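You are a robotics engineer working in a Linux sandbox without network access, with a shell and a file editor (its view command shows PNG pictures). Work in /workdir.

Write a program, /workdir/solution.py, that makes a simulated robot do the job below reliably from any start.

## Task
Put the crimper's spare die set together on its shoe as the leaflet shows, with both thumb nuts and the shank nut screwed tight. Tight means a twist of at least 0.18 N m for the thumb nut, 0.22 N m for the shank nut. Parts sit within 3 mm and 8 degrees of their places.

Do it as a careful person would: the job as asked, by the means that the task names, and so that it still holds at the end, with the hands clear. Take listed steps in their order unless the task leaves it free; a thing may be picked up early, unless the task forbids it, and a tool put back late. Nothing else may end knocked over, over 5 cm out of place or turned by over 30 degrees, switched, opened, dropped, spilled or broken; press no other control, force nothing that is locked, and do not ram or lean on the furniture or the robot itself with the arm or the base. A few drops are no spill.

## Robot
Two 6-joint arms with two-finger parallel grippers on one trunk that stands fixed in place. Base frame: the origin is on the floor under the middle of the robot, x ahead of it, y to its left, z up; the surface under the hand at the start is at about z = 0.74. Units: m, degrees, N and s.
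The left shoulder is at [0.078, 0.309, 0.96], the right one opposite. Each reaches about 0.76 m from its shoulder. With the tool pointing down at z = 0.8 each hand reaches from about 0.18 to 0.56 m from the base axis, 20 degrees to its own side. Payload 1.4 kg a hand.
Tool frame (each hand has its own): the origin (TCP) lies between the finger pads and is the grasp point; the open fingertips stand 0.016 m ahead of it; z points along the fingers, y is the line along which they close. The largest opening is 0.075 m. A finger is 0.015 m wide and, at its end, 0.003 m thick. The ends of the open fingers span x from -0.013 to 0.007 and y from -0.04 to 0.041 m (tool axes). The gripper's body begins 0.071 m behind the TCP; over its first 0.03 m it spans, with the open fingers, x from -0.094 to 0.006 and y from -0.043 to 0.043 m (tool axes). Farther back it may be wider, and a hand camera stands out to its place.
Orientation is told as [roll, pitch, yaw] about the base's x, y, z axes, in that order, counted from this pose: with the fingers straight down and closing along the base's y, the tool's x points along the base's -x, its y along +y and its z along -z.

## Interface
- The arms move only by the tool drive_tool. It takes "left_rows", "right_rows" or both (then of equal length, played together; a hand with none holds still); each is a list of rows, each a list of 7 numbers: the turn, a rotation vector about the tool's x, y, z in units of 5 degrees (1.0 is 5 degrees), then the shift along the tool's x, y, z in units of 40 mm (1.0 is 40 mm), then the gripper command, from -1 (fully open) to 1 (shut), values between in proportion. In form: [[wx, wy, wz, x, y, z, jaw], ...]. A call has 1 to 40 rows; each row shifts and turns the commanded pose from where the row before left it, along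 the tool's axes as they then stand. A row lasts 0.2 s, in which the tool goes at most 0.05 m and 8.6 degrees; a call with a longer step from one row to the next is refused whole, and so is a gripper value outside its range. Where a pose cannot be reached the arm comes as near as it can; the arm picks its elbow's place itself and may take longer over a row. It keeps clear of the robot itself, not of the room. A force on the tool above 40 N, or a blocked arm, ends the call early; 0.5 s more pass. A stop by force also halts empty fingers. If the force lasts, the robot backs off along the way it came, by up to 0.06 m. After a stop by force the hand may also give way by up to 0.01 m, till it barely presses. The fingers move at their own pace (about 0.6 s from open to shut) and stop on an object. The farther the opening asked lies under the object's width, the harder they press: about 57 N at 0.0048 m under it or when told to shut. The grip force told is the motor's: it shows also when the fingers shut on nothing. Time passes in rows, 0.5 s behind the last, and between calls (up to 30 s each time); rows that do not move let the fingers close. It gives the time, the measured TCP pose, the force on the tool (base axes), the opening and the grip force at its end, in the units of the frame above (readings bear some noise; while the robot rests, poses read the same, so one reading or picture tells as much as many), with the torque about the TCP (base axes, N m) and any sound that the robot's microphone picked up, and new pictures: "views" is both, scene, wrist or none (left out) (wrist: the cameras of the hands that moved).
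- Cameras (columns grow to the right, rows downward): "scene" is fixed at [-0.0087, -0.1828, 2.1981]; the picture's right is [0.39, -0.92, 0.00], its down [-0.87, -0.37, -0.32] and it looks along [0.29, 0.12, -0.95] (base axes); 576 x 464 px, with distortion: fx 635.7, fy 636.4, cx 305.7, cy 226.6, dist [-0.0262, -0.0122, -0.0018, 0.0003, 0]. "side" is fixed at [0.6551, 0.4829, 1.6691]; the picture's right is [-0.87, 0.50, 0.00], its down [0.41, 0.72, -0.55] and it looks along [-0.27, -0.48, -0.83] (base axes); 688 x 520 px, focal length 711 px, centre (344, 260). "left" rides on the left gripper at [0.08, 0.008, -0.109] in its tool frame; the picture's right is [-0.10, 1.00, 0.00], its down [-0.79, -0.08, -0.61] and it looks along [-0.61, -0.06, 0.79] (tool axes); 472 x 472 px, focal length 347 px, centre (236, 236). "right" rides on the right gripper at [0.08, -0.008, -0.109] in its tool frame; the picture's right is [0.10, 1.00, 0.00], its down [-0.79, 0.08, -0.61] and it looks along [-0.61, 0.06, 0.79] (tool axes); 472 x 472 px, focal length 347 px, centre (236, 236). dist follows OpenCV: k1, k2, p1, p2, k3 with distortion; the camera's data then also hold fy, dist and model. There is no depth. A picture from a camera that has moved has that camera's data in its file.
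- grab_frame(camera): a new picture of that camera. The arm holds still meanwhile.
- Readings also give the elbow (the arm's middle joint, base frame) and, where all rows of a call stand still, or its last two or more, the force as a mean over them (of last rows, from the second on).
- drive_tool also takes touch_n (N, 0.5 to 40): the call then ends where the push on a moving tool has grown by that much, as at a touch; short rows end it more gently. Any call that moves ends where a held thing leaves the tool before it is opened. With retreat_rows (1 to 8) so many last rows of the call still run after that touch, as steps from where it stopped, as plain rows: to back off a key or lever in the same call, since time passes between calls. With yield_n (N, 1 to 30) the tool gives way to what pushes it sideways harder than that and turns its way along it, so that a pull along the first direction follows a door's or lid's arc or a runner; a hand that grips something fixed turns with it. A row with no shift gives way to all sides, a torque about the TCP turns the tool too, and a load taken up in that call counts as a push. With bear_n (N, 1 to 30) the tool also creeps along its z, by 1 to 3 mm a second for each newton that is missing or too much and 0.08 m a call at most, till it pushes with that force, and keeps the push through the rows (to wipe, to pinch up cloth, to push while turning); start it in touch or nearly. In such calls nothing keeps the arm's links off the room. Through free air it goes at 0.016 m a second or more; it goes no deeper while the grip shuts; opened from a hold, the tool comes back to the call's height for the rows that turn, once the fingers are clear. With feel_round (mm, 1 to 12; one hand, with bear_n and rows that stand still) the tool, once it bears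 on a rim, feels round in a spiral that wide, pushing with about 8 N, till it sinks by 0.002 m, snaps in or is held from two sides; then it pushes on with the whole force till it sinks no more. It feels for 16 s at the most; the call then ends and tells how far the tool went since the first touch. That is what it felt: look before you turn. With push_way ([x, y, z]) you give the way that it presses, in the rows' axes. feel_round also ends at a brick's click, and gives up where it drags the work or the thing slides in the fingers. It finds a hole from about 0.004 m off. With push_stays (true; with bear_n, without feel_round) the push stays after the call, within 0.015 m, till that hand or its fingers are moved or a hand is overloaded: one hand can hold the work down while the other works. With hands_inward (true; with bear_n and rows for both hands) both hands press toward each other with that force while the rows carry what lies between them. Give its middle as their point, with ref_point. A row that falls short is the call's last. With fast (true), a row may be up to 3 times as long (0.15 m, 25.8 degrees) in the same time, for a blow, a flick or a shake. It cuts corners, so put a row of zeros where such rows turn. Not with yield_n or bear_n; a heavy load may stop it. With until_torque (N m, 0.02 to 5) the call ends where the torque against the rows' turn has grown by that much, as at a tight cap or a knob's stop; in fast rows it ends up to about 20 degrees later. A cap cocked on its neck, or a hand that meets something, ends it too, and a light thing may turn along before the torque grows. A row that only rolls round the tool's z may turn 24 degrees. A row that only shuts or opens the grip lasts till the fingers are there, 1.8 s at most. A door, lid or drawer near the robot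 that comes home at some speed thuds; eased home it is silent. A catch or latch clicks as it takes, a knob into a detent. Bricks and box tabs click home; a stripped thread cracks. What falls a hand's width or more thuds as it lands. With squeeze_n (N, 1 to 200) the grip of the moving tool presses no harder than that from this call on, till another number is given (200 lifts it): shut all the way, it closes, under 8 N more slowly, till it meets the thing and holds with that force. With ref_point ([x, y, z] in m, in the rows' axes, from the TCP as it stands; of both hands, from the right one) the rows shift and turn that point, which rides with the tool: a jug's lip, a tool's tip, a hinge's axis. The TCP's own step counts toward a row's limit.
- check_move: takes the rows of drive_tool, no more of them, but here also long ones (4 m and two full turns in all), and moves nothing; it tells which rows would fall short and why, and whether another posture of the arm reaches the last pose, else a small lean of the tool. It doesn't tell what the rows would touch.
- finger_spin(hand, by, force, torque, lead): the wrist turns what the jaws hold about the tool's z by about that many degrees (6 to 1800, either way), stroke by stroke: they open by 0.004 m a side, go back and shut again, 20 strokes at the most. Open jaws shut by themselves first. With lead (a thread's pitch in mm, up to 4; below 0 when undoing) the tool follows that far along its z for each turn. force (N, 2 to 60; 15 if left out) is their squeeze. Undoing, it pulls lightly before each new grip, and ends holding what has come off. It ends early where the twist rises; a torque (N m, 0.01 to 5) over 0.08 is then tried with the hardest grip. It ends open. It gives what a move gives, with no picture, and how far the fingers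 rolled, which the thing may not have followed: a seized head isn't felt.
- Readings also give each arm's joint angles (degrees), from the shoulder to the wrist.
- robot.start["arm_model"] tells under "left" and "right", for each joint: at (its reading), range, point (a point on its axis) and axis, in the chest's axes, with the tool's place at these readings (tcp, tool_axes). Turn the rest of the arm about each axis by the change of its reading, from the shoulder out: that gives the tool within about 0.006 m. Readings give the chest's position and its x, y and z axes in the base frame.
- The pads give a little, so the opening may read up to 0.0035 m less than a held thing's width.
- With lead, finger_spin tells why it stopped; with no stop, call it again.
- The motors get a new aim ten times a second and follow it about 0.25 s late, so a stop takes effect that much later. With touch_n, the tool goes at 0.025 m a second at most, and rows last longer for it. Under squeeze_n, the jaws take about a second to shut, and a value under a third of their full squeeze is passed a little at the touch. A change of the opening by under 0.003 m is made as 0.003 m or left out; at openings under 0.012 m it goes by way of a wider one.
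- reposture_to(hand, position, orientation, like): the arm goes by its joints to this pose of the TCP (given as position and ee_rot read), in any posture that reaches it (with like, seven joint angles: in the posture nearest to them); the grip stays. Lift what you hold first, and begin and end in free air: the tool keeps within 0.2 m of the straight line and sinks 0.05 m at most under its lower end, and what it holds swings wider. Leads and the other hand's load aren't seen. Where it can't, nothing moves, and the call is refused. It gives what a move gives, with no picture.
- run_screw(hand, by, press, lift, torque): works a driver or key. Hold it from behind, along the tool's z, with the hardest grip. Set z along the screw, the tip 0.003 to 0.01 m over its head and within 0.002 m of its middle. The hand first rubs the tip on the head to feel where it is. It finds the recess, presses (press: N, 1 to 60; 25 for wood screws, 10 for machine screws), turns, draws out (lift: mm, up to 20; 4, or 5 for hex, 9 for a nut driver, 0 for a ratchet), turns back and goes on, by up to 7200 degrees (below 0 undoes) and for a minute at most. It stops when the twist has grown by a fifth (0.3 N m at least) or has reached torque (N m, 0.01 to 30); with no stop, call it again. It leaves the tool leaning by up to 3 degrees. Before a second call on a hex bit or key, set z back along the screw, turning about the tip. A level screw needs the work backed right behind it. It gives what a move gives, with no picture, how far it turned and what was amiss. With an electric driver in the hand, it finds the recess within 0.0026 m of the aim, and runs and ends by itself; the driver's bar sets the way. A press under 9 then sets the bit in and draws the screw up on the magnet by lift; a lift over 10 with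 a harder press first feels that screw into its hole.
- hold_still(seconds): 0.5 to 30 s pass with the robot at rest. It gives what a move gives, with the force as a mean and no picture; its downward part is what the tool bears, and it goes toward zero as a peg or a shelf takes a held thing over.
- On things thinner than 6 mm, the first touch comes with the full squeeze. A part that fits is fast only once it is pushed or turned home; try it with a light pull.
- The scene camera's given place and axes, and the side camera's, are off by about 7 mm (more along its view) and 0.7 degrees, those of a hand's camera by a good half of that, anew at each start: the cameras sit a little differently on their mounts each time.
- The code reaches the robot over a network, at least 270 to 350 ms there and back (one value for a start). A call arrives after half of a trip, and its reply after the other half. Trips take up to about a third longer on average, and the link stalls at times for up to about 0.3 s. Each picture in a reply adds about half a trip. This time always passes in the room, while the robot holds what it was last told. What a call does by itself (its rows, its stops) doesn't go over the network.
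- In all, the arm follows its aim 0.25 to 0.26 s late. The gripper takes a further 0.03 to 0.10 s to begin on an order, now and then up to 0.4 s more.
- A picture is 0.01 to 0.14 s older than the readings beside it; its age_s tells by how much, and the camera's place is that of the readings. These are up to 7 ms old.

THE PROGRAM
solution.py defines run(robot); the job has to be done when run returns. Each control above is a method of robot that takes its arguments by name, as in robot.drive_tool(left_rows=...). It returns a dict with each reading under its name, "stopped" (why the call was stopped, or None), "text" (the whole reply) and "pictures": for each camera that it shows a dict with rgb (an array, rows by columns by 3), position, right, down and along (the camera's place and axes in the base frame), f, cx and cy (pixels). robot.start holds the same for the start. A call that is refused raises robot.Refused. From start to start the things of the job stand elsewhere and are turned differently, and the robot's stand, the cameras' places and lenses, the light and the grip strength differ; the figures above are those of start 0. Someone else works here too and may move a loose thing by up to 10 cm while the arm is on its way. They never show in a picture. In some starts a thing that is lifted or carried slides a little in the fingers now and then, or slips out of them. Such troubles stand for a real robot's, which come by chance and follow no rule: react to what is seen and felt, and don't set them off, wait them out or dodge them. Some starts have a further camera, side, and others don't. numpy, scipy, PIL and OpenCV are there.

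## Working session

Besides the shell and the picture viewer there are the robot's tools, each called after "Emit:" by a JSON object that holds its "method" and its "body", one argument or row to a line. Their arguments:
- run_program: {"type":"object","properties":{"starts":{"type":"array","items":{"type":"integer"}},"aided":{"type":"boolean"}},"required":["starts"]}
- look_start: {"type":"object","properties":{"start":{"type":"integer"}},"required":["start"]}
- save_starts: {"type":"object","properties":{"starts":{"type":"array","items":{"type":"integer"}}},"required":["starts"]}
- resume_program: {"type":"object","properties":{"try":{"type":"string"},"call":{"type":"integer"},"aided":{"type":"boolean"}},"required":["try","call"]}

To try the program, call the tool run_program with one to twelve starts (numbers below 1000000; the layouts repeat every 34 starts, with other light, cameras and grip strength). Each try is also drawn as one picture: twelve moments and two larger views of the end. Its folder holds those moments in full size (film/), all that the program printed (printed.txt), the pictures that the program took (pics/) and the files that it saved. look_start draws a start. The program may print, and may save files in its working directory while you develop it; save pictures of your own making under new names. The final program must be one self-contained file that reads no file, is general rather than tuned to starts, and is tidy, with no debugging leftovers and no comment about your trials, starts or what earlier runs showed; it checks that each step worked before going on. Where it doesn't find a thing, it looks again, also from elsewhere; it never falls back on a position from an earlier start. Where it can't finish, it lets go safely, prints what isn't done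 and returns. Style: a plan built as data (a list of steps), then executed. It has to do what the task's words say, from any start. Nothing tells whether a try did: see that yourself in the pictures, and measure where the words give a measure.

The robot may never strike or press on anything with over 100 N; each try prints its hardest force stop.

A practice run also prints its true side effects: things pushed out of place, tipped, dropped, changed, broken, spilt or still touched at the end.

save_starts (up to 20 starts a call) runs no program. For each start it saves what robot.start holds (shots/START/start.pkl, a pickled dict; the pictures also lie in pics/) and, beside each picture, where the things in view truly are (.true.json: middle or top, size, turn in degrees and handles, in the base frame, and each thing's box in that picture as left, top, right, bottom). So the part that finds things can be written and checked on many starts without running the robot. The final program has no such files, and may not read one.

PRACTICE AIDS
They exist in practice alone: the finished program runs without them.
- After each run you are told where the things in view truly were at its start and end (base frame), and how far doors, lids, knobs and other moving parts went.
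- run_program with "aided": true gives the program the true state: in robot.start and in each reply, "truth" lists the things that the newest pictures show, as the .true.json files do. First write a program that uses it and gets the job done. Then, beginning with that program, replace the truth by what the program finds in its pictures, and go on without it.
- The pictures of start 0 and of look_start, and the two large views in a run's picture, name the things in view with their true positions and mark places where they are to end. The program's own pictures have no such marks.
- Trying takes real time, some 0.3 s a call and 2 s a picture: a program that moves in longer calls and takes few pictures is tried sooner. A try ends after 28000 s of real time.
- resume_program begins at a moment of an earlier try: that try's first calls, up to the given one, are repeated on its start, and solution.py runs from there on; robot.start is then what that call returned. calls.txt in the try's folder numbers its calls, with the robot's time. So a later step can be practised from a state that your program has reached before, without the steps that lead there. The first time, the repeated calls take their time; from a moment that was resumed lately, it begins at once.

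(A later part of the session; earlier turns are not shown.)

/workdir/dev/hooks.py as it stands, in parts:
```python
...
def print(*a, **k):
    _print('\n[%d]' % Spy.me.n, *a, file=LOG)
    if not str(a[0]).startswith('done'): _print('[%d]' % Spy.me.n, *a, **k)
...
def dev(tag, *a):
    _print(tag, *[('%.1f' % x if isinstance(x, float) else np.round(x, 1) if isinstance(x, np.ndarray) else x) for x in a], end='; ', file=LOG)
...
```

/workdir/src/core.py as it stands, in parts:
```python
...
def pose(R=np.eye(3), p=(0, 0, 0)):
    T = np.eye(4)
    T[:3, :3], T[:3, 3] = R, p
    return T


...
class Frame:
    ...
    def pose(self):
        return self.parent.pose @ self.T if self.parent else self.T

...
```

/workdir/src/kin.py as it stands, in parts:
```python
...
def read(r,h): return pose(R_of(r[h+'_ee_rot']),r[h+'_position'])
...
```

```bash
cd /workdir && cat > tmp/lg.py <<'E'
import sys,re,glob
d=glob.glob('/workdir/runs/%s_start%s'%tuple(sys.argv[1].split('_')))[0]
t=open(d+'/dev.txt').read(); t=re.sub(r"\n   !! call \d+ \w+  \{'stops so far[^}]*\}\n",'',t); t=re.sub(r'\n+','\n',t); t=re.sub(r'\[ +','[',t); t=re.sub(r' +',' ',t)
t=re.sub(r'; the commanded pose[ a-z]*','',t).replace('(the readings are from after the stop)','')
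t=re.sub(r"\n !! call (\d+) drive_tool stopped in row (\d+) \(\w+ hand\): the torque grew[^\n]*\n",r' T\2 ',t)
t=re.sub(r'; ([wu]) -?[\d.]+ (-?\d+)\.\d',r' \1\2',t)
a,b=(int(sys.argv[2]),int(sys.argv[3])) if len(sys.argv)>3 else (0,10**9); w=int(sys.argv[4]) if len(sys.argv)>4 else 400; n=0
skip=sys.argv[5] if len(sys.argv)>5 else None
for l in t.split('\n'):
    m=re.match(r'\[(\d+)\]| !! call (\d+)',l)
    if m: n=int(m.group(1) or m.group(2))
    if a<=n<=b and not (skip and re.match(skip,l)): print(l[:w])
E
python tmp/lg.py 024_0 900 2000 260; python tmp/lg.py 024_13 140 2000 260
```

```text
[1082] done: thumb nut tight on the right stud
sits 349.3 -10.7 0.1; 
[1087] t=2009 PICK stop pin left direct tilt 20 cost 0.9 opening 32.0; 
[1099] place direct cost 1.5 drop 0 width 12.2 slid [-2. -0.2 0.6 0. -0.2 -0.4]; over [0.3 -0. 14. -0.1 0.2 -0.2]; in 0 4.5; in 0 -1.0; sits 0.3 0.1 0.1; 
[1114] done: stop pin in the front hole
sits 129.0 4.6 0.2; 
[1117] t=2052 PICK pillar left direct tilt 10 cost 0.1 opening 34.0; 
[1131] place direct cost 0.3 drop 0 width 14.8 slid [2.6 -0.3 0.7 0.2 0.7 -0.2]; over [-0.6 -0.2 23.8 0.2 0.1 0. ]; in 0 13.3; in 0 3.3; in 0 -1.1; sits 0.2 -0.8 0.2; 
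[1145] done: pillar in the left hole
sits 363.5 4.4 0.2; 
[1148] t=2096 PICK pillar right direct tilt 40 cost 1.2 opening 34.0; 
[1162] place direct cost 1.7 drop 0 width 15.2 slid [0.6 -0.7 -0.4 0.4 0.5 -0.2]; over [0.8 0.8 21.8 0.5 -0.1 -0.1]; in 0 13.6; in 0 4.7; in 0 -1.2; sits 0.0 -0.5 0.3; 
[1179] done: pillar in the right hole
sits 73.8 -23.5 0.0; 
[1182] t=2159 PICK spring left direct tilt 20 cost 0.4 opening 44.0; 
[1195] place direct cost 0.4 drop 0 width 25.2 slid [0.6 -0.4 0.1 0.6 0.1 -0.2]; over [-0.3 -0.6 76.5 0.2 0.3 0. ]; in 0 68.5; in 0 57.7; in 0 47.2; in 0 36.4; in 0 26.2; in 0 16.3; in 0 6.8; in 0 0.3; sits 0.3 1.2 0.5; 
[1213] done: spring over the left pillar
sits 385.5 -24.5 0.2; 
[1216] t=2210 PICK spring left direct tilt 50 cost 1.9 opening 44.0; 
[1229] place direct cost 2.7 drop 0 width 24.4 slid [-0.2 -0. 0. 0. 0.3 0.1]; over [-0.1 0.1 75.1 0.3 0.3 -0.2]; in 0 63.7; in 0 51.7; in 0 40.0; in 0 28.5; in 0 18.3; in 0 7.3; in 0 0.3; sits 0.2 0.4 0.1; 
[1249] done: spring over the right pillar
sits 320.4 -56.0 12.9; 
[1253] t=2272 PICK punch plate right direct tilt 2 cost 1.7 opening 58.0; 
[1266] place direct cost 0.1 drop 0 width 40.0 slid [-1.1 -0.1 -0.7 0.1 -0.2 -0.2]; over [0.1 -0.3 32.6 0.2 0. -0.2]; in 0 23.3; in 0 14.6; in 0 5.7; in 0 -0.0; sits 0.5 0.6 0.3; 
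[1282] done: punch plate on the pillars
sits 196.3 -52.1 0.0; 
[1285] t=2321 PICK punch right direct tilt 10 cost 0.2 opening 34.0; 
[1297] place direct cost 0.4 drop 0 width 14.4 slid [0.7 0.5 0.7 -0.6 0.1 0.1]; over [0.4 -0.4 40.9 -0.1 0. -0.2]; in 0 31.0; in 0 22.1; in 0 12.8; in 0 3.1; in 0 -0.1; sits 0.2 0.3 0.4; 
[1313] done: punch through the boss
sits 383.6 -63.6 92.6; 
[1316] t=2366 PICK shank nut right via tilt -19 cost 3.1 opening 52.0; 
[1328] place via cost 0.8 drop 0 width 33.7 slid [0.1 -0.1 -0.8 -0.1 -0.7 0.1]; over [0.9 0.1 4. 0.6 -0.5 0. ]; in 0 3.3; in 0 3.3; sits 157.8 -60.3 92.7; 
[1343] t=2415 PICK shank nut left direct tilt -32 cost 1.5 opening 52.0; 
[1360] place direct cost 4.7 drop 6 width 33.7 slid [-2.5 0. -2.1 -0.5 -0.5 -0.6]; over [0.2 -1. 19.2 0.1 -0.4 0.1]; in 0 7.6; in 0 4.4; sits 0.4 5.3 0.3; 
SCREW right tilt 10 sweep 105.0 -55.0; 
z 5.4 take [2.3 -3.8 -0.9]; end -54.4 33.7 [-1.7 4.5 -2.3] 2.2; 
z 5.4 take [-1.1 0.9 -0.1]; end -55.0 32.9 [0.7 -1. -1.4] 5.1; 
z 4.3 take [-1.3 0.6 0.5]; end -54.9 32.9 [0.6 -0.5 -0.5] 9.1; 
z 4.3 take [-1. 0.9 0.7]; end -55.1 33.7 [0.6 -0.6 -0.8] -0.8; 
z 3.0 take [-0.5 1.5 0.6]; end -55.0 32.9 [0.2 -1.5 -0.6] 7.5; 
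z 3.0 take [0.1 0.9 -0.3]; end -54.9 32.9 [0.2 -1. -1.4] 4.7; 
z 1.8 take [-1.6 -0.2 -1. ];  T31 end -47.6 32.6 [-0.3 2. -2.3] -3.9; 
z 1.3 take [-0.2 -0.4 0.4] w11 w26 w30 w37 w40 w45 w47; 
z 1.1 take [0. -0.9 -0.8]; 
UNDO 7.5 u-2 u-8 u-6 u-12 u-12 u-7 u-10 u-9 u-11 u-12 u-9 u-12 u-9 u-11 u-14 u-12 u-12 u-7 u-10 u-2 u-5 u-7 u-4 u-3 u-2 u-4 u-3 u-1 u1; 
SCREW right tilt 10 sweep 105.0 -55.0; 
z 0.1 take [0.9 0.6 -0. ]; end -50.6 33.7 [-2. 3. -0.3] 57.6; 
z 0.7 take [-0.5 0. 0.9] w31 w52 w60; sits 0.3 0.8 1.0; 
[1485] done: shank nut tight on the boss

[143] place direct cost 0.9 drop 4.5 width 24.1 slid [0.1 0.2 -0.2 -0.2 -0.7 -0. ]; over [0.2 0.7 13.7 -0.4 -0.2 0. ]; in 0 5.4; sits 0.5 5.7 0.5; 
SCREW left tilt 20 sweep 45.0 -115.0; 
z 6.0 take [2.7 -1.2 -0.5];  T9 end 32.6 24.1 [-0.2 -0. -0.4] -9.7; 
z 5.9 take [0.3 0.6 -0.2] w-2 w2 w9 w5 w8 w-0 w7 w1 w8 w6 w-2 w9 w-1 w0 w-1 w6 w6 w-1 w-2; 
z 5.8 take [0.1 0.4 0.8]; end -114.3 24.1 [-0.1 -0. 0.5] -2.8; 
z 5.8 take [-1. 0.8 0.6]; end -114.3 0.0 [-1. -1.6 4.6] -3.0; 
[198] thumb nut tight on the left stud: the fingers have come off the thumb nut
sits 0.1 5.8 0.1; 
SCREW left tilt 20 sweep 45.0 -115.0; 
z 5.4 take [-0.5 0.4 -0. ]; end -114.7 23.8 [-0.3 0.6 -1.4] 4.0; 
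z 5.4 take [-0.5 -0.4 -0.9]; end -114.8 23.5 [-0.4 1.4 -3.3] 8.4; 
z 4.4 take [-0.4 -0. -0.3];  T9 end 34.7 24.1 [0.3 0.9 -0.3] -12.0; 
z 4.4 take [0.2 -0.2 0.5] w16 w14 w-4 w0 w4 w1 w4 w-3 w14 w6 w1 w-1 w7 w3 w7 w2 w5 w3 w0; 
z 4.2 take [-0. 0.1 0.5]; end -114.5 24.1 [0.2 1.1 0.6] -13.1; 
z 4.2 take [0.9 -1.8 0.8]; end -114.2 24.1 [0.1 1. 1. ] 1.1; 
z 3.4 take [-0.3 -0.3 -0.8]; end -114.4 23.5 [0.1 1.3 -1.7] 1.2; 
z 3.4 take [-1.4 0.6 0.2]; end -114.7 24.1 [-0.1 0.8 -0.6] 3.1; 
z 2.5 take [-0. -0.4 0. ]; end -114.3 24.1 [0.1 1.1 1.4] 5.8; 
z 2.5 take [-1.8 0.6 -0.5]; end -114.3 23.5 [-0.1 1.2 -0.8] 6.0; 
z 1.6 take [0.2 -1. 0.6]; end -114.3 24.1 [-0.1 0.9 1.1] -3.2; 
z 1.6 take [0.1 -0.6 -0.5]; end -114.6 24.1 [0.2 1.2 0.1] -1.1; 
z 0.7 take [0.7 -1. 0.2];  T9 end 23.0 23.5 [-0. 0.4 4.6] -10.6; 
z 0.6 take [0.1 -0.2 0.6] w-6 w-6 w0 w-1 w3 w-7 w-2 w10 w0 w-8 w12 w-2 w-1 w8 w-1 w9 w10 w9 w8; 
z 0.5 take [-1.6 0.7 0.8]; end -114.9 24.1 [0.1 1.3 -0.4] -11.4; 
z 0.5 take [-0.7 0.1 -0.7]; end -112.1 24.1 [1.1 3.7 -0.8] 44.8; 
z -0.2 take [-0. -0.3 0.1] w27 w48 w43; 
z 0.1 take [2. -1. 0.7]; 
UNDO 6.4 u-23 u-37 u-44 u-51 u-43 u-37 u-38 u-37 u-34 u-33 u-27 u-25 u-24 u-17 u-16 u-16 u-9 u-13 u-12 u-15 u-11 u-14 u4 u-18 u-5 u-3 u-12 u-9 u-11; 
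SCREW left tilt 20 sweep 45.0 -115.0; 
z 0.1 take [1.1 -0.6 4.3]; 
[388] thumb nut tight on the left stud: the fingers do not get round the thumb nut
sits 0.0 0.1 0.2; 
SCREW left tilt 20 sweep 45.0 -115.0; 
z 0.1 take [-0.7 1.5 -0.8];  T3 end 44.8 24.1 [0.3 0.5 2.2] 5.8; 
z 0.1 take [0.1 -1. 0.3] w0 w-9 w-12 w-10 w-7 w6 w10 w11 w9 w5 w20 w15 w11 w16 w20 w23 w28 w34 w38; 
z 0.0 take [0.1 0.1 -0.2] w20 w26 w20 w11 w18 w25 w35 w40 w42; 
z 0.1 take [0.3 -0.6 1.1]; 
UNDO 9.6 u-12 u-16 u-28 u-25 u-34 u-40 u-35 u-33 u-26 u-29 u-22 u-15 u-21 u-14 u-12 u-9 u-5 u-10 u-10 u-2 u-5 u-8 u-11 u-8 u-2 u-7 u0 u-0 u-0; 
SCREW left tilt 20 sweep 45.0 -115.0; 
z 0.2 take [-0.7 0.4 0.6];  T7 end 43.3 23.8 [-0.4 0.4 1.4] 5.2; 
z 0.1 take [0.7 -1.1 1.2] w7 w3 w6 w10 w1 w9 w8 w6 w9 w14 w18 w12 w6 w18 w23 w28 w35 w34 w39; 
z 0.0 take [-0.6 0.1 0.1] w24 w27 w19 w13 w20 w27 w39 w38; sits 0.1 -0.0 0.1; 
[529] done: thumb nut tight on the left stud
sits 363.2 -33.7 0.3; 
[535] t=1044 PICK thumb nut right direct tilt -10 cost 1.8 opening 42.6; 
[547] place direct cost 1.3 drop 4.5 width 24.1 slid [-0.2 0.1 0.2 0. 0.6 -0.1]; over [0.8 0.9 8.5 0.5 -0.2 -0.3]; in 0 4.6; sits 0.5 4.5 0.3; 
SCREW right tilt 10 sweep 110.0 -50.0; 
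z 6.2 take [0. 0.6 -0.5]; end -49.8 24.1 [-0.9 0.3 -2.3] -1.1; 
z 6.2 take [0.2 1.4 -0.6];  T30 end -41.7 23.8 [-1. 0.3 -4.1] 1.0; 
z 5.4 take [-0.6 -0.8 0.4] w1 w1 w0 w5 w0 w4 w-0 w-0 w1 w3 w2 w-0 w2 w3 w4 w3 w3 w5 w2; 
z 5.4 take [-0.8 -0.4 -0.9]; end -49.7 24.1 [-1.7 0.4 -1.8] 2.9; 
z 4.8 take [0.1 -0.5 1.1]; end -49.5 23.8 [-2.2 1. -1.5] 2.5; 
z 4.8 take [0.1 0.1 -0.9]; end -49.7 23.8 [-2.3 -0.1 -2.7] 1.9; 
z 4.0 take [-1.2 -0.4 0.9]; end -49.4 24.1 [-1.9 0.9 -0.2] 2.0; 
z 4.0 take [-2.8 -1.6 1.1]; end -49.6 23.5 [-2.1 0.7 -0.6] 6.3; 
z 3.0 take [0.5 0.4 0.6];  T8 end 102.7 23.8 [-0.3 0.1 -1. ] -6.3; 
z 3.0 take [1. -0.3 -0.6] w-1 w1 w4 w2 w1 w4 w2 w-0 w0 w3 w-0 w3 w1 w0 w0 w-1 w3 w0 w0; 
z 2.8 take [-2.4 -1.5 -0.8];  T15 end 49.9 23.5 [-1.3 0.1 -2. ] -4.3; 
z 2.6 take [-1.9 -1.4 0.1] w6 w4 w3 w3 w3 w3 w3 w2 w1 w6 w6 w5 w0 w1 w4 w1 w-1 w-0 w-3; 
z 2.4 take [-1.7 -1.2 -0.1]; end -49.4 24.1 [-0.4 0.3 -0.9] 1.4; 
z 2.4 take [-0.6 -0.1 -0.7];  T12 end 77.7 23.5 [-0.5 0.5 -1.1] -2.7; 
z 1.9 take [-0.2 0.3 -0.3] w-1 w2 w0 w3 w5 w8 w5 w0 w3 w4 w3 w2 w0 w6 w0 w3 w-0 w2 w2; 
z 1.9 take [0.8 1.2 -1.1];  T11 end 83.9 24.1 [-0.6 1.6 -2.8] 1.9; 
z 1.6 take [0. -0.2 0.4] w-0 w0 w-0 w1 w-3 w2 w3 w-0 w0 w3 w-2 w5 w-0 w5 w0 w-0 w-1 w-0 w2; 
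z 1.6 take [0. -0. -0.6];  T12 end 80.4 23.5 [-0.9 1.2 -1. ] 4.6; 
z 1.3 take [-0.6 -0.2 0.4] w1 w3 w3 w0 w1 w1 w4 w2 w4 w-0 w5 w1 w1 w0 w0 w-0 w2 w4 w7; 
z 1.3 take [3.6 2.4 0.3];  T3 end 110.9 24.1 [-1. 2. 0.9] -1.6; 
z 1.2 take [0.1 0.3 -0.2] w5 w2 w5 w5 w5 w6 w6 w2 w-1 w4 w3 w-1 w1 w-0 w-0 w1 w2 w-0 w4; 
z 1.2 take [-1.3 0.2 0.5];  T9 end 99.7 23.8 [-0.5 1.2 -0.1] -7.9; 
z 1.0 take [0.6 -0.7 0.5] w5 w3 w4 w6 w1 w1 w6 w4 w4 w5 w2 w0 w-1 w0 w5 w5 w2 w7 w4; 
z 1.0 take [0.3 0.8 -0.6]; end -49.8 23.5 [-0.3 -0.6 -1.4] 1.8; 
z 0.4 take [-0.4 0.3 0.6]; end -49.4 24.1 [-0.2 -0.3 -0.2] -3.2; 
z 0.4 take [1.1 -0.2 -0.4]; end -46.9 24.1 [-1.9 1.1 -0.5] 39.9; 
z -0.2 take [-0.4 0. 0.5] w37 w53; 
z 0.0 take [0.4 1.1 0.3]; 
UNDO -4.6 u-15 u-28 u-43 u-44 u-47 u-39 u-37 u-36 u-37 u-31 u-31 u-26 u-24 u-22 u-16 u-13 u-12 u-17 u-19 u-30 u-32 u-40 u-44 u-41 u-39 u-32 u-29 u-25 u-18; 
SCREW right tilt 10 sweep 110.0 -50.0; 
z 0.0 take [-2. -0.4 0.9];  T9 end 94.1 23.5 [-0.1 2.1 1. ] -3.7; 
z -0.0 take [1.3 0.9 1. ] w29 w33 w32 w23 w18 w13 w20 w23 w37 w38; sits 0.2 -0.0 0.1; 
[942] done: thumb nut tight on the right stud
sits 156.1 -11.1 0.7; 
[948] t=1818 PICK stop pin left direct tilt 9 cost 0.5 opening 32.0; 
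[960] place direct cost 1.8 drop 0 width 12.6 slid [-1.5 0.1 0.3 -0.1 -1. 0.2]; over [0.1 -0.4 16.1 -0.1 -0.1 0. ]; in 0 10.9; in 0 5.2; in 0 0.0; sits 0.1 -0.5 0.2; 
[976] done: stop pin in the front hole
sits 201.2 1.9 0.4; 
[979] t=1867 PICK pillar left direct tilt 10 cost 0.3 opening 34.0; 
[991] place direct cost 0.3 drop 0 width 15.1 slid [0.7 -0.5 -0.3 0.4 0.3 -0.2]; over [0.1 -0.5 21.1 0.1 -0. 0. ]; in 0 11.5; in 0 3.2; in 0 -1.3; sits 0.1 -0.3 0.1; 
[1008] done: pillar in the left hole
sits 430.8 4.3 0.2; 
[1011] t=1917 PICK pillar left direct tilt 30 cost 0.8 opening 34.0; 
[1023] place direct cost 1.2 drop 0 width 15.1 slid [-0.1 0.5 -0.4 -0.2 0.3 0.3]; over [-0.3 0.3 16.8 0.4 0.2 -0.1]; in 0 4.1; in 0 -1.1; sits 0.2 -0.3 0.1; 
[1038] done: pillar in the right hole
sits 105.3 -23.9 0.5; 
[1041] t=1965 PICK spring left direct tilt 30 cost 1.6 opening 44.0; 
[1055] place direct cost 0.9 drop 0 width 25.8 slid [0.6 -0.1 -0.4 -0. 0.3 -0.1]; over [0.8 0.4 75.6 0. 0.1 0.2]; in 0 64.1; in 0 53.2; in 0 41.6; in 0 30.9; in 0 20.7; in 0 11.1; in 0 1.7; in 0 -0.3; sits 0.4 1.5 0.3; 
[1073] done: spring over the left pillar
sits 94.2 -23.2 0.2; 
[1077] t=2028 PICK spring right direct tilt 20 cost 0.5 opening 44.0; 
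[1090] place direct cost 0.5 drop 0 width 25.5 slid [0.5 0.1 -1.3 -0. 1.5 -0. ]; over [0.1 -0.1 76.1 -0.2 0.1 0.1]; in 0 66.5; in 0 56.6; in 0 46.7; in 0 37.6; in 0 28.4; in 0 19.4; in 0 10.2; in 0 0.7; sits 0.4 0.1 1.4; 
[1109] done: spring over the right pillar
sits 431.5 -63.8 39.5; 
[1112] t=2082 PICK punch plate right direct tilt 23 cost 0.8 opening 58.0; 
[1124] place direct cost 0.4 drop 0 width 39.8 slid [-0.6 0. -0.6 0.1 -0.2 -0. ]; over [0.9 1. 28.7 0.6 0. -0.2]; in 0 20.2; in 0 10.3; in 0 1.3; in 0 -0.4; sits 0.6 0.1 0.2; 
[1142] done: punch plate on the pillars
sits 310.6 -51.9 1.0; 
[1146] t=2136 PICK punch left direct tilt 29 cost 0.9 opening 34.0; 
[1158] place direct cost 1.3 drop 0 width 14.6 slid [-0.4 -0.4 0.6 0.7 -0.4 -0.2]; over [0.2 0.5 37.6 0.1 0.4 -0. ]; in 0 26.2; in 0 17.7; in 0 8.2; in 0 -0.2; sits 0.2 0.4 0.3; 
[1174] done: punch through the boss
sits 282.8 -57.7 94.7; 
[1178] t=2188 PICK shank nut left direct tilt 51 cost 3.2 opening 33.8; 
[1193] place direct cost 3.5 drop 6 width 14.8 slid [-2.1 -0. -1.4 -0.1 -0. 0.3]; over [0.5 -0.4 23.5 0. -0.3 -0.1]; in 0 11.3; in 0 4.8; sits 0.1 4.0 0.2; 
SCREW right tilt 10 sweep 115.0 -45.0; 
z 5.2 take [4.2 -3.2 0.8]; 
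[1212] shank nut tight on the boss: the fingers do not get round the shank nut
sits 0.2 5.2 0.2; 
SCREW right tilt 10 sweep 115.0 -45.0; 
z 5.3 take [0.3 1.9 -0.4];  T31 end -40.9 32.8 [-1.3 -0.2 -1. ] -7.0; 
z 4.3 take [-0.7 -0.5 1.9] w-0 w5 w3 w2 w4 w6 w-0 w-3 w4 w3 w-1 w2 w3 w3 w2 w0 w4 w2 w4; 
z 3.7 take [-1.2 -1.1 0.2]; end -44.7 33.0 [-1.1 0.3 -1.5] 1.1; 
z 3.7 take [-0.1 -0.2 0.1];  T25 end -7.3 33.0 [-0.3 0.9 -0.9] -6.4; 
z 3.3 take [0.5 0.7 -0.9] w5 w6 w4 w2 w6 w6 w4 w6 w6 w4 w-2 w3 w1 w6 w-0 w0 w5 w3 w2; 
z 3.3 take [-0.3 -0.1 -0.5]; end -44.3 33.3 [-0.9 -0.3 -2.4] 4.0; 
z 2.0 take [2. 2.5 1. ]; end -44.3 32.8 [0.2 -0.2 -0.8] 3.6; 
z 2.0 take [0.5 -0.4 0.1];  T22 end 11.7 33.6 [-2.5 0.4 -1. ] -1.5; 
z 0.8 take [0.1 -0.4 0.8] w5 w6 w8 w1 w1 w4 w5 w5 w3 w1 w6 w2 w1 w2 w5 w1 w-1 w1 w0; 
z 0.8 take [-0.6 -0.3 -0.6];  T19 end 31.3 33.6 [-2.1 0.8 -3.1] -2.2; 
z 0.2 take [1. 0.8 0.2] w9 w9 w17 w11 w17 w20 w23 w25 w29 w32 w39 w34 w41 w48 w48; 
z 1.9 take [-0.4 -1.4 1. ]; 
UNDO 0.4 u-4 u-8 u-11 u-11 u-14 u-17 u-19 u-14 u-13 u-15 u-14 u-17 u-13 u-14 u-11 u-9 u-10 u-9 u-7 u-5 u-9 u-15 u-10 u-7 u-9 u-5 u-3 u-7 u-2; 
SCREW right tilt 10 sweep 115.0 -45.0; 
z 0.6 take [-0.3 -0.4 -0.9]; end -41.3 32.8 [-2.8 1. -0.8] 49.0; 
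z 0.5 take [-0.9 0.3 0.7] w13 w28 w41 w51 w62; sits 0.3 0.9 0.3; 
[1416] done: shank nut tight on the boss
```

```bash
cd /workdir && wc -l parts/*.py dev/*.py
```

```text
   149 parts/10_geometry.py
   210 parts/20_shapes.py
   120 parts/25_kinds.py
   218 parts/30_pictures.py
   132 parts/40_estimate.py
   169 parts/50_arm.py
    86 parts/55_terrain.py
   116 parts/60_world.py
   187 parts/65_finder.py
   146 parts/70_planner.py
    65 parts/75_routes.py
   121 parts/78_scout.py
   182 parts/80_worker.py
   125 parts/85_screwing.py
   109 parts/90_plan.py
    49 dev/exp1.py
    22 dev/exp2.py
    35 dev/exp3.py
    21 dev/exp4.py
    38 dev/exp5.py
    64 dev/hooks.py
    10 dev/survey.py
    12 dev/undo.py
  2386 total
```

```bash
cd /workdir && cat parts/85_screwing.py parts/90_plan.py
```

```text
# ------------------------------------------------------------------ screwing

class Screwer:
    """Turns a nut that stands on its thread, stroke by stroke, about the upright through it."""

    OVERLAP, SPARE, LIFT = {"thumb nut": (14, 6.5), "shank nut": (23, 11)}, 6, 10

    def __init__(self, worker, nut, seat):
        self.worker, self.world, self.nut, self.seat = worker, worker.world, nut, seat
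        self.pinch = nut.kind.pinches[0]
        self.opening = (self.pinch.width + 2 * self.SPARE) * MM
        self.arm, self.tilt, self.first, self.last = self._best_sweep()

    def tool(self, heading, tilt):
        top, overlap = self.OVERLAP[self.nut.kind.name]
        R = tool_axes(heading, tilt)
        return pose(R, self.nut.pose[:3, 3] + (Z * (top - overlap) - R @ (tilt / 15, 0, FINGERTIP)) * MM)

    def _best_sweep(self):
        """The arm, tilt and headings that give long strokes without much tilt."""
        terrain, hand, sweeps = self.world.terrain(without=self.nut), hand_at(self.opening), []
        for arm, tilt in itertools.product(self.world.arms, range(0, 51, 10)):
            def works(heading):
                qs = [arm.solve(raised(self.tool(heading, tilt), height), 5) for height in (6, -4, 30)]
                return (all(q is not None and Planner.strain(arm, q) < 2 for q in qs)
                        and terrain.room(arm.side, qs[0], hand) >= 3)

            for possible, run in itertools.groupby(range(150, -151, -10), works):
                headings = list(run)
                if possible:
                    extra = max(0, headings[0] - headings[-1] - 160) / 2
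                    first, last = headings[0] - extra, headings[-1] + extra
                    sweeps.append((first - last - 1.2 * tilt, arm, tilt, first, last))
        best = max(sweeps, key=lambda sweep: sweep[0], default=None)
        if best is None or best[3] - best[4] < 20:
            raise Trouble(f"no room to turn the {self.nut.kind.name}")
        return best[1:]

    def path(self, start, end, height=0.0):
        return [self.arm.reach(raised(self.tool(heading, self.tilt), height))
                for heading in np.linspace(start, end, int(abs(end - start) / 6.5) + 2)[1:]]

    def target(self):
        return self.tool(self.first, self.tilt)

    def sight(self):
        self.world.filter.loosen(self.nut, spread((0.05, 0.05, 0.5), 0.1))
        self.world.look(self.arm)

    @property
    def heading(self):
        across = self.arm.pose[:3, 1]
        return np.arctan2(-across[0], across[1]) / DEG

    @property
    def twist(self):
        """How hard the nut holds back, by the torque on the wrist's last joint."""
        along = self.arm.pose[:3, 2]
        return self.arm.reply[self.arm.side + "_wrist_torque"] @ along / along[2]

    def come_down(self, look):
        """Bring the open fingers down round the nut, at the first heading."""
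        arm = self.arm
        arm.move([arm.reach(raised(self.target(), height)) for height in (12, 8)], 0.5, 0.6)
        if look:
            self.sight()
        self.worker.centre(arm, self.target, 2)
        self.worker.descend(arm, self.target, 8)
        miss = gap(arm.pose, self.target())[:3] / MM
        dev('\nz', gap(self.nut.pose, self.seat.pose)[2] / MM, 'take', miss)
        if length(miss[:2]) > 4.5 or miss[2] > 3:
            raise Trouble(f"the fingers do not get round the {self.nut.kind.name}")

    def grip(self):
        return self.arm.relax() + self.arm.pause() + self.arm.fingers(0.0) + self.arm.pause(2)

    def check_grip(self):
        if not self.arm.gripping:
            raise Trouble(f"the fingers have come off the {self.nut.kind.name}")

    def stroke(self):
        """Grip and turn; tells whether the nut held back."""
        arm = self.arm
        stopped = arm.attempt(self.grip() + arm.rows(self.path(self.first, self.last), 1.0, 1.0) + arm.pause(),
                              squeeze_n=200, until_torque=0.2)
        dev('end', self.heading, arm.width / MM, gap(arm.pose, self.tool(self.heading, self.tilt))[:3] / MM, self.twist * 100)
        self.check_grip()
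        return bool(stopped) or self.twist > 0.17

    def wring(self, torque):
        """Grip and turn by small steps; tells whether the nut held back with that torque."""
        arm = self.arm
        arm.drive(self.grip())
        start, strong = forward(arm.side, arm.wanted), 0
        about = shifted(*self.nut.pose[:3, 3])
        for angle in np.arange(2.5, min(self.first - self.last, 50), 2.5):
            self.check_grip()
            arm.drive(arm.rows([arm.reach(about @ turned(Z, -angle) @ invert(about) @ start)], 1.0, 1.0) + arm.pause(2))
            dev('w', self.heading, self.twist * 100)
            strong = strong + 1 if self.twist > torque else 0
            if strong == 2:
                return True
        return False

    def let_go(self):
        arm, heading = self.arm, self.heading
        return arm.relax() + arm.pause() + arm.fingers(self.opening) + arm.pause() + arm.rows(self.path(heading, heading, 14))

    def tighten(self, torque):
        arm, sweep = self.arm, self.first - self.last
        dev('\nSCREW', arm.side, 'tilt', self.tilt, 'sweep', self.first, self.last)
        self.worker.travel(arm, arm.reach(raised(self.target(), 27)))
        arm.opening, arm.pinch = self.opening, self.pinch
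        held_back = False
        for count in range(int(14 * 360 / sweep)):
            self.come_down(held_back or count % 2 == 0)
            if held_back and self.wring(torque):
                arm.drive(self.let_go())
                self.worker.rise(arm, 15)
                return self.sight()
            held_back = self.twist > 0.17 if held_back else self.stroke()
            arm.drive(self.let_go() + arm.rows(self.path(self.heading, self.first, 17)))
        raise Trouble(f"the {self.nut.kind.name} does not come tight")


# ------------------------------------------------------------------ the job

@dataclass
class Step:
    """Seat a part at a point (mm) of the shoe or the plate, and screw it tight if a torque (N m) is given."""
    task: str
    part: Kind
    on: Kind
    at: tuple
    entry: float
    sunk: float
    drops: tuple = (0,)
    play: float = 1.0
    torque: float = 0.0


SIDES = (("left", -1), ("right", 1))
PLAN = [
    Step("die block in its pocket", BLOCK, SHOE, (0, DIE_LINE, 18), entry=6, sunk=2.5, play=0.7),
    *(Step(f"clamp on the {side} stud", CLAMP, SHOE, (sign * STUD_OFFSET, DIE_LINE, 24), entry=19, sunk=12, drops=(0, 8))
      for side, sign in SIDES),
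    *(Step(f"thumb nut tight on the {side} stud", THUMB_NUT, SHOE, (sign * STUD_OFFSET, DIE_LINE, 34),
           entry=9, sunk=6.5, drops=(4.5,), torque=0.36) for side, sign in SIDES),
    Step("stop pin in the front hole", PIN, SHOE, (0, PIN_LINE, 11), entry=13, sunk=4, play=0.7),
    *(Step(f"pillar in the {side} hole", PILLAR, SHOE, (sign * PILLAR_OFFSET, DIE_LINE, 4), entry=20, sunk=4)
      for side, sign in SIDES),
    *(Step(f"spring over the {side} pillar", SPRING, SHOE, (sign * PILLAR_OFFSET, DIE_LINE, 24),
           entry=73, sunk=20, drops=(0, 10)) for side, sign in SIDES),
    Step("punch plate on the pillars", PLATE, SHOE, (0, DIE_LINE, 69), entry=28, sunk=6),
    Step("punch through the boss", PUNCH, PLATE, (0, 0, -17), entry=37, sunk=5),
    Step("shank nut tight on the boss", SHANK_NUT, PLATE, (0, 0, 12), entry=18, sunk=9, drops=(6,), torque=0.42),
]


class Fitter(Worker):
    """Carries out the steps of the plan."""

    TRIES = 12

    def sits(self, part, seat, above):
        """Whether a picture shows the part in its seat, at most above mm too high."""
        aside, height, angle = part.kind.miss(part.pose, seat.pose)
        if aside < 6 and abs(height) < 15 and not part.match:
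            self.inspect(part)
            aside, height, angle = part.kind.miss(part.pose, seat.pose)
        dev('sits', aside, height, angle)
        return aside < 2.5 and -2.5 < height < above and angle < 7.5

    def clear_around(self, part, failures):
        """Move one of the loose parts next to this one out of the way."""
        others = [thing for thing in self.world.things
                  if thing.kind in PARTS and thing.known and not thing.seated and thing is not part]
        others.sort(key=lambda thing: np.linalg.norm(apply(thing.pose, thing.shape.points) - part.middle, axis=1).min())
        if others:
            self.transfer(others[failures % min(2, len(others))], None, failures)

    def advance(self, step, seat, failures):
        """Bring a step one move nearer to its end; tells whether it is done."""
        self.search(step.part)
        parts = [part for part in self.world.all(step.part) if part.known and not part.seated]
        if not parts:
            raise Lost(f"the {step.part.name} is not to be found")
        part = min(parts, key=lambda part: length(part.middle - seat.pose[:3, 3]))
        if not self.sits(part, seat, step.sunk + 2 if step.torque else 2.5):
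            try:
                self.transfer(part, seat, failures)
            except Blocked:
                self.clear_around(part, failures)
            return False
        if step.torque:
            Screwer(self, part, seat).tighten(step.torque)
            if not self.sits(part, seat, 2.5):
                raise Trouble(f"the {step.part.name} is tight but not down")
        part.seated = True
        return True

    def perform(self, step):
        seat = Seat(self.world.all(step.on)[0], shifted(*np.array(step.at) * MM), step.entry, step.sunk, step.drops, step.play)
        failures, trouble = 0, Trouble("it does not stay in its place")
        for _ in range(self.TRIES):
            try:
                if failures:
                    self.recover()
                if self.advance(step, seat, failures):
                    return
            except Lost:
                raise
            except (Trouble, self.world.robot.Refused) as error:
                failures, trouble = failures + 1, error
                print(f"{step.task}: {error}")
        raise trouble


def run(robot):
    fitter, left = Fitter(robot), list(PLAN)
    try:
        fitter.survey()
        while left:
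            fitter.perform(left[0])
            print("done:", left.pop(0).task)
    except (Trouble, robot.Refused) as error:
        print(f"Stopped, because {error}.  Not done: {'; '.join(step.task for step in left)}.")
    try:
        fitter.recover()
        fitter.park()
    except (Trouble, robot.Refused) as error:
        print(f"The hands could not be put away, because {error}.")
```

```bash
cd /workdir && cat parts/80_worker.py
```

```text
# ------------------------------------------------------------------ handling

class Worker(Scout):
    """Picks parts up and puts them down."""

    SWING = np.array([0.04, 0, 0, 0, 0.04, 0.06]) * DEG

    @staticmethod
    def rise(arm, mm, pace=0.4):
        """Go straight up as far as the arm reaches."""
        T = forward(arm.side, arm.wanted)
        path = (arm.solve(raised(T, height), 0) for height in np.linspace(0, mm, int(mm / 12) + 2)[1:])
        arm.move(list(itertools.takewhile(lambda q: q is not None, path)), pace)

    def glide(self, arm, target, height, within, sight):
        """Come down to height mm above target(), on a slant so that no joint has to turn back, and centre there."""
        def stage(above):
            return arm.reach(raised(target(), height + above)) - self.SWING * above

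        arm.move([stage(20), stage(13)], 0.5, 0.6)
        sight()
        arm.move([stage(6)], 0.4, 0.5)
        arm.move([stage(0)], 0.4)
        sight()
        self.centre(arm, target, within)

    @staticmethod
    def centre(arm, target, within):
        for _ in range(4):
            miss = (apply(target(), arm.tip) - apply(arm.pose, arm.tip))[:2]
            if length(miss) < within * MM:
                break
            arm.inch(miss)

    @staticmethod
    def descend(arm, target, height):
        """Bring the open fingers from height mm above target() down to it."""
        arm.move([arm.reach(raised(target(), each)) for each in np.linspace(height, 2, 3)[1:]], 0.4)
        for _ in range(4):
            left = gap(arm.pose, target())[2] / MM
            if abs(left) < 1.2:
                break
            arm.move([arm.reach(raised(forward(arm.side, arm.wanted), -np.clip(left, -3, 3)))], 0.4)

    def pick(self, part, hold):
        arm, world, planned = hold.arm, self.world, part.pose
        in_part = hold.turn @ hold.grip.T

        def target():
            return part.pose @ in_part

        def sight():
            world.look(arm)
            step = gap(part.pose, planned)
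            if not part.match or length(step[:3]) > 15 * MM or length(step[3:]) > 12 * DEG:
                raise Trouble(f"the {part.kind.name} is not where it was")

        fingertips = apply(target(), hand_at(hold.opening))[:, 2].min()
        clear = (apply(part.pose, part.shape.corners)[:, 2].max() - fingertips) / MM + 3
        spare = (hold.opening / MM - hold.grip.pinch.width) / 2
        self.travel(arm, arm.reach(raised(target(), clear + 30)))
        arm.opening = hold.opening
        sight()
        self.glide(arm, target, clear, min(spare / 3, 1.5), sight)
        self.descend(arm, target, clear)
        part.T = part.T @ hold.turn
        self.grasp(arm, part, hold.grip.pinch)
        self.rise(arm, 40)
        self.check_hold(arm)

    def grasp(self, arm, part, pinch):
        """Shut the fingers on a part, which squares it up between them."""
        arm.pinch, spare = pinch, arm.opening
        arm.drive(arm.relax() + arm.pause() + arm.fingers(0.0) + arm.pause(2), squeeze_n=200)
        if not arm.gripping or arm.width / MM > pinch.width + 2:
            arm.drive(arm.fingers(spare) + arm.pause(2))
            raise Trouble(f"the {part.kind.name} is not between the fingers")
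        T = invert(arm.pose) @ part.pose
        centre = np.array(pinch.centre) * MM
        across = np.cross(Y, np.cross(T[:3, 2], Y)) if pinch.round else Y
        now = T[:3, 2] if pinch.round else T[:3, :3] @ pinch.axis
        R = rotation(np.cross(now, across / length(across))) @ T[:3, :3]
        T = pose(R, apply(T, centre) * (1, 0, 1) - R @ centre)
        self.world.filter.attach(part, arm.joints, T, recast(spread((0.8, 0.3, 0.8), (1, 2, 1)), lever=-R @ centre))
        arm.held = part

    def check_hold(self, arm):
        """Look how the part sits in the fingers."""
        for _ in range(2):
            if arm.gripping:
                self.world.look(arm)
                if arm.held.match:
                    return
        raise Trouble(f"the {arm.held.kind.name} has slipped")

    def release(self, arm, opening):
        part, rows = arm.held, arm.relax()
        self.world.put(part, part.pose, spread(1.5, 2))
        arm.held = None
        arm.drive(rows + arm.fingers(opening) + arm.pause(2))

    @staticmethod
    def stir(arm, T, radius, push):
        """Rows that circle once about T, pressing lightly."""
        angles = np.linspace(0, 2.5 * np.pi, 11)
        circle = [shifted(*(radius * MM * np.array([np.cos(a), np.sin(a)]))) @ T for a in angles] if radius else []
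        return arm.rows([arm.reach(U) for U in [T, *circle, T]], 0.3, push) + arm.pause()

    def work_in(self, arm, target, lowest, radii):
        """Press the held part down to lowest mm above target(), stirring it where it sticks; gives its height."""
        def height():
            return gap(arm.pose, target())[2] / MM

        for radius in radii:
            before = np.inf
            while lowest + 1 < height() < before - 1.5:
                before = height()
                arm.drive(self.stir(arm, raised(target(), max(before - 7, lowest - 3)), radius, 1.0))
                dev('in', radius, height())
        return height()

    def place(self, seat, hold):
        """Bring the held part over its seat and down into it, and let go."""
        arm, part = hold.arm, hold.arm.held

        def target():
            return seat.pose @ hold.turn @ invert(part.T)

        self.travel(arm, arm.reach(raised(target(), seat.entry + 27)))
        self.check_hold(arm)
        for _ in range(5):
            self.glide(arm, target, seat.entry + 3.5, seat.play, lambda: self.check_hold(arm))
            dev('over', gap(arm.pose, target()) / U6)
            height = self.work_in(arm, target, hold.drop, (0, 2, 3.5) if seat.entry else (0, 0))
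            if height < max(seat.sunk, hold.drop + 1):
                break
            arm.drive(arm.relax())
            self.rise(arm, seat.entry + 16 - height)
        else:
            raise Trouble(f"the {part.kind.name} does not go in")
        self.release(arm, hold.opening)
        if seat.entry:
            self.world.put(part, seat.pose @ hold.turn, spread((0.7, 0.7, 4), (1.5, 1.5, 3)))
        self.rise(arm, 40)
        self.world.look(arm)

    def transfer(self, part, goal, failures):
        """Take a part to goal, or to the next stop on its way there."""
        self.inspect(part)
        planner = Planner(self.world, part, failures)
        hold, seat = planner.first_transfer(goal)
        dev_plan(self, part, hold, seat is goal)
        self.pick(part, hold)
        seat, hold = planner.placing(hold.arm, seat)
        dev_plan(self, part, hold, seat is goal)
        self.place(seat, hold)

    def set_down(self, arm):
        """Lower what the arm holds onto free table by touch, however it sits in the fingers."""
        part = arm.held
        seat, hold = Planner(self.world, part).placing(arm, None)
        T = seat.pose @ hold.turn @ invert(part.T)
        self.travel(arm, arm.reach(raised(T, 30)))
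        self.work_in(arm, lambda: T, -10, (0, 0))
        self.release(arm, hold.opening)
        part.known = False

    def recover(self):
        """Get the hands empty and up, after whatever went wrong."""
        for arm in list(self.busy):
            arm.drive(arm.relax() + arm.pause())
            if arm.held and arm.width > 2 * MM:
                self.set_down(arm)
            elif arm.held:
                below = arm.held.pose
                self.world.put(arm.held, raised(below, (TABLE - below[2, 3]) / MM), spread(30, 30))
                arm.held.known, arm.held = False, None
            elif arm.opening < arm.width - 2 * MM:
                arm.drive(arm.fingers(arm.width + 12 * MM) + arm.pause(2))
            self.rise(arm, 40)
```

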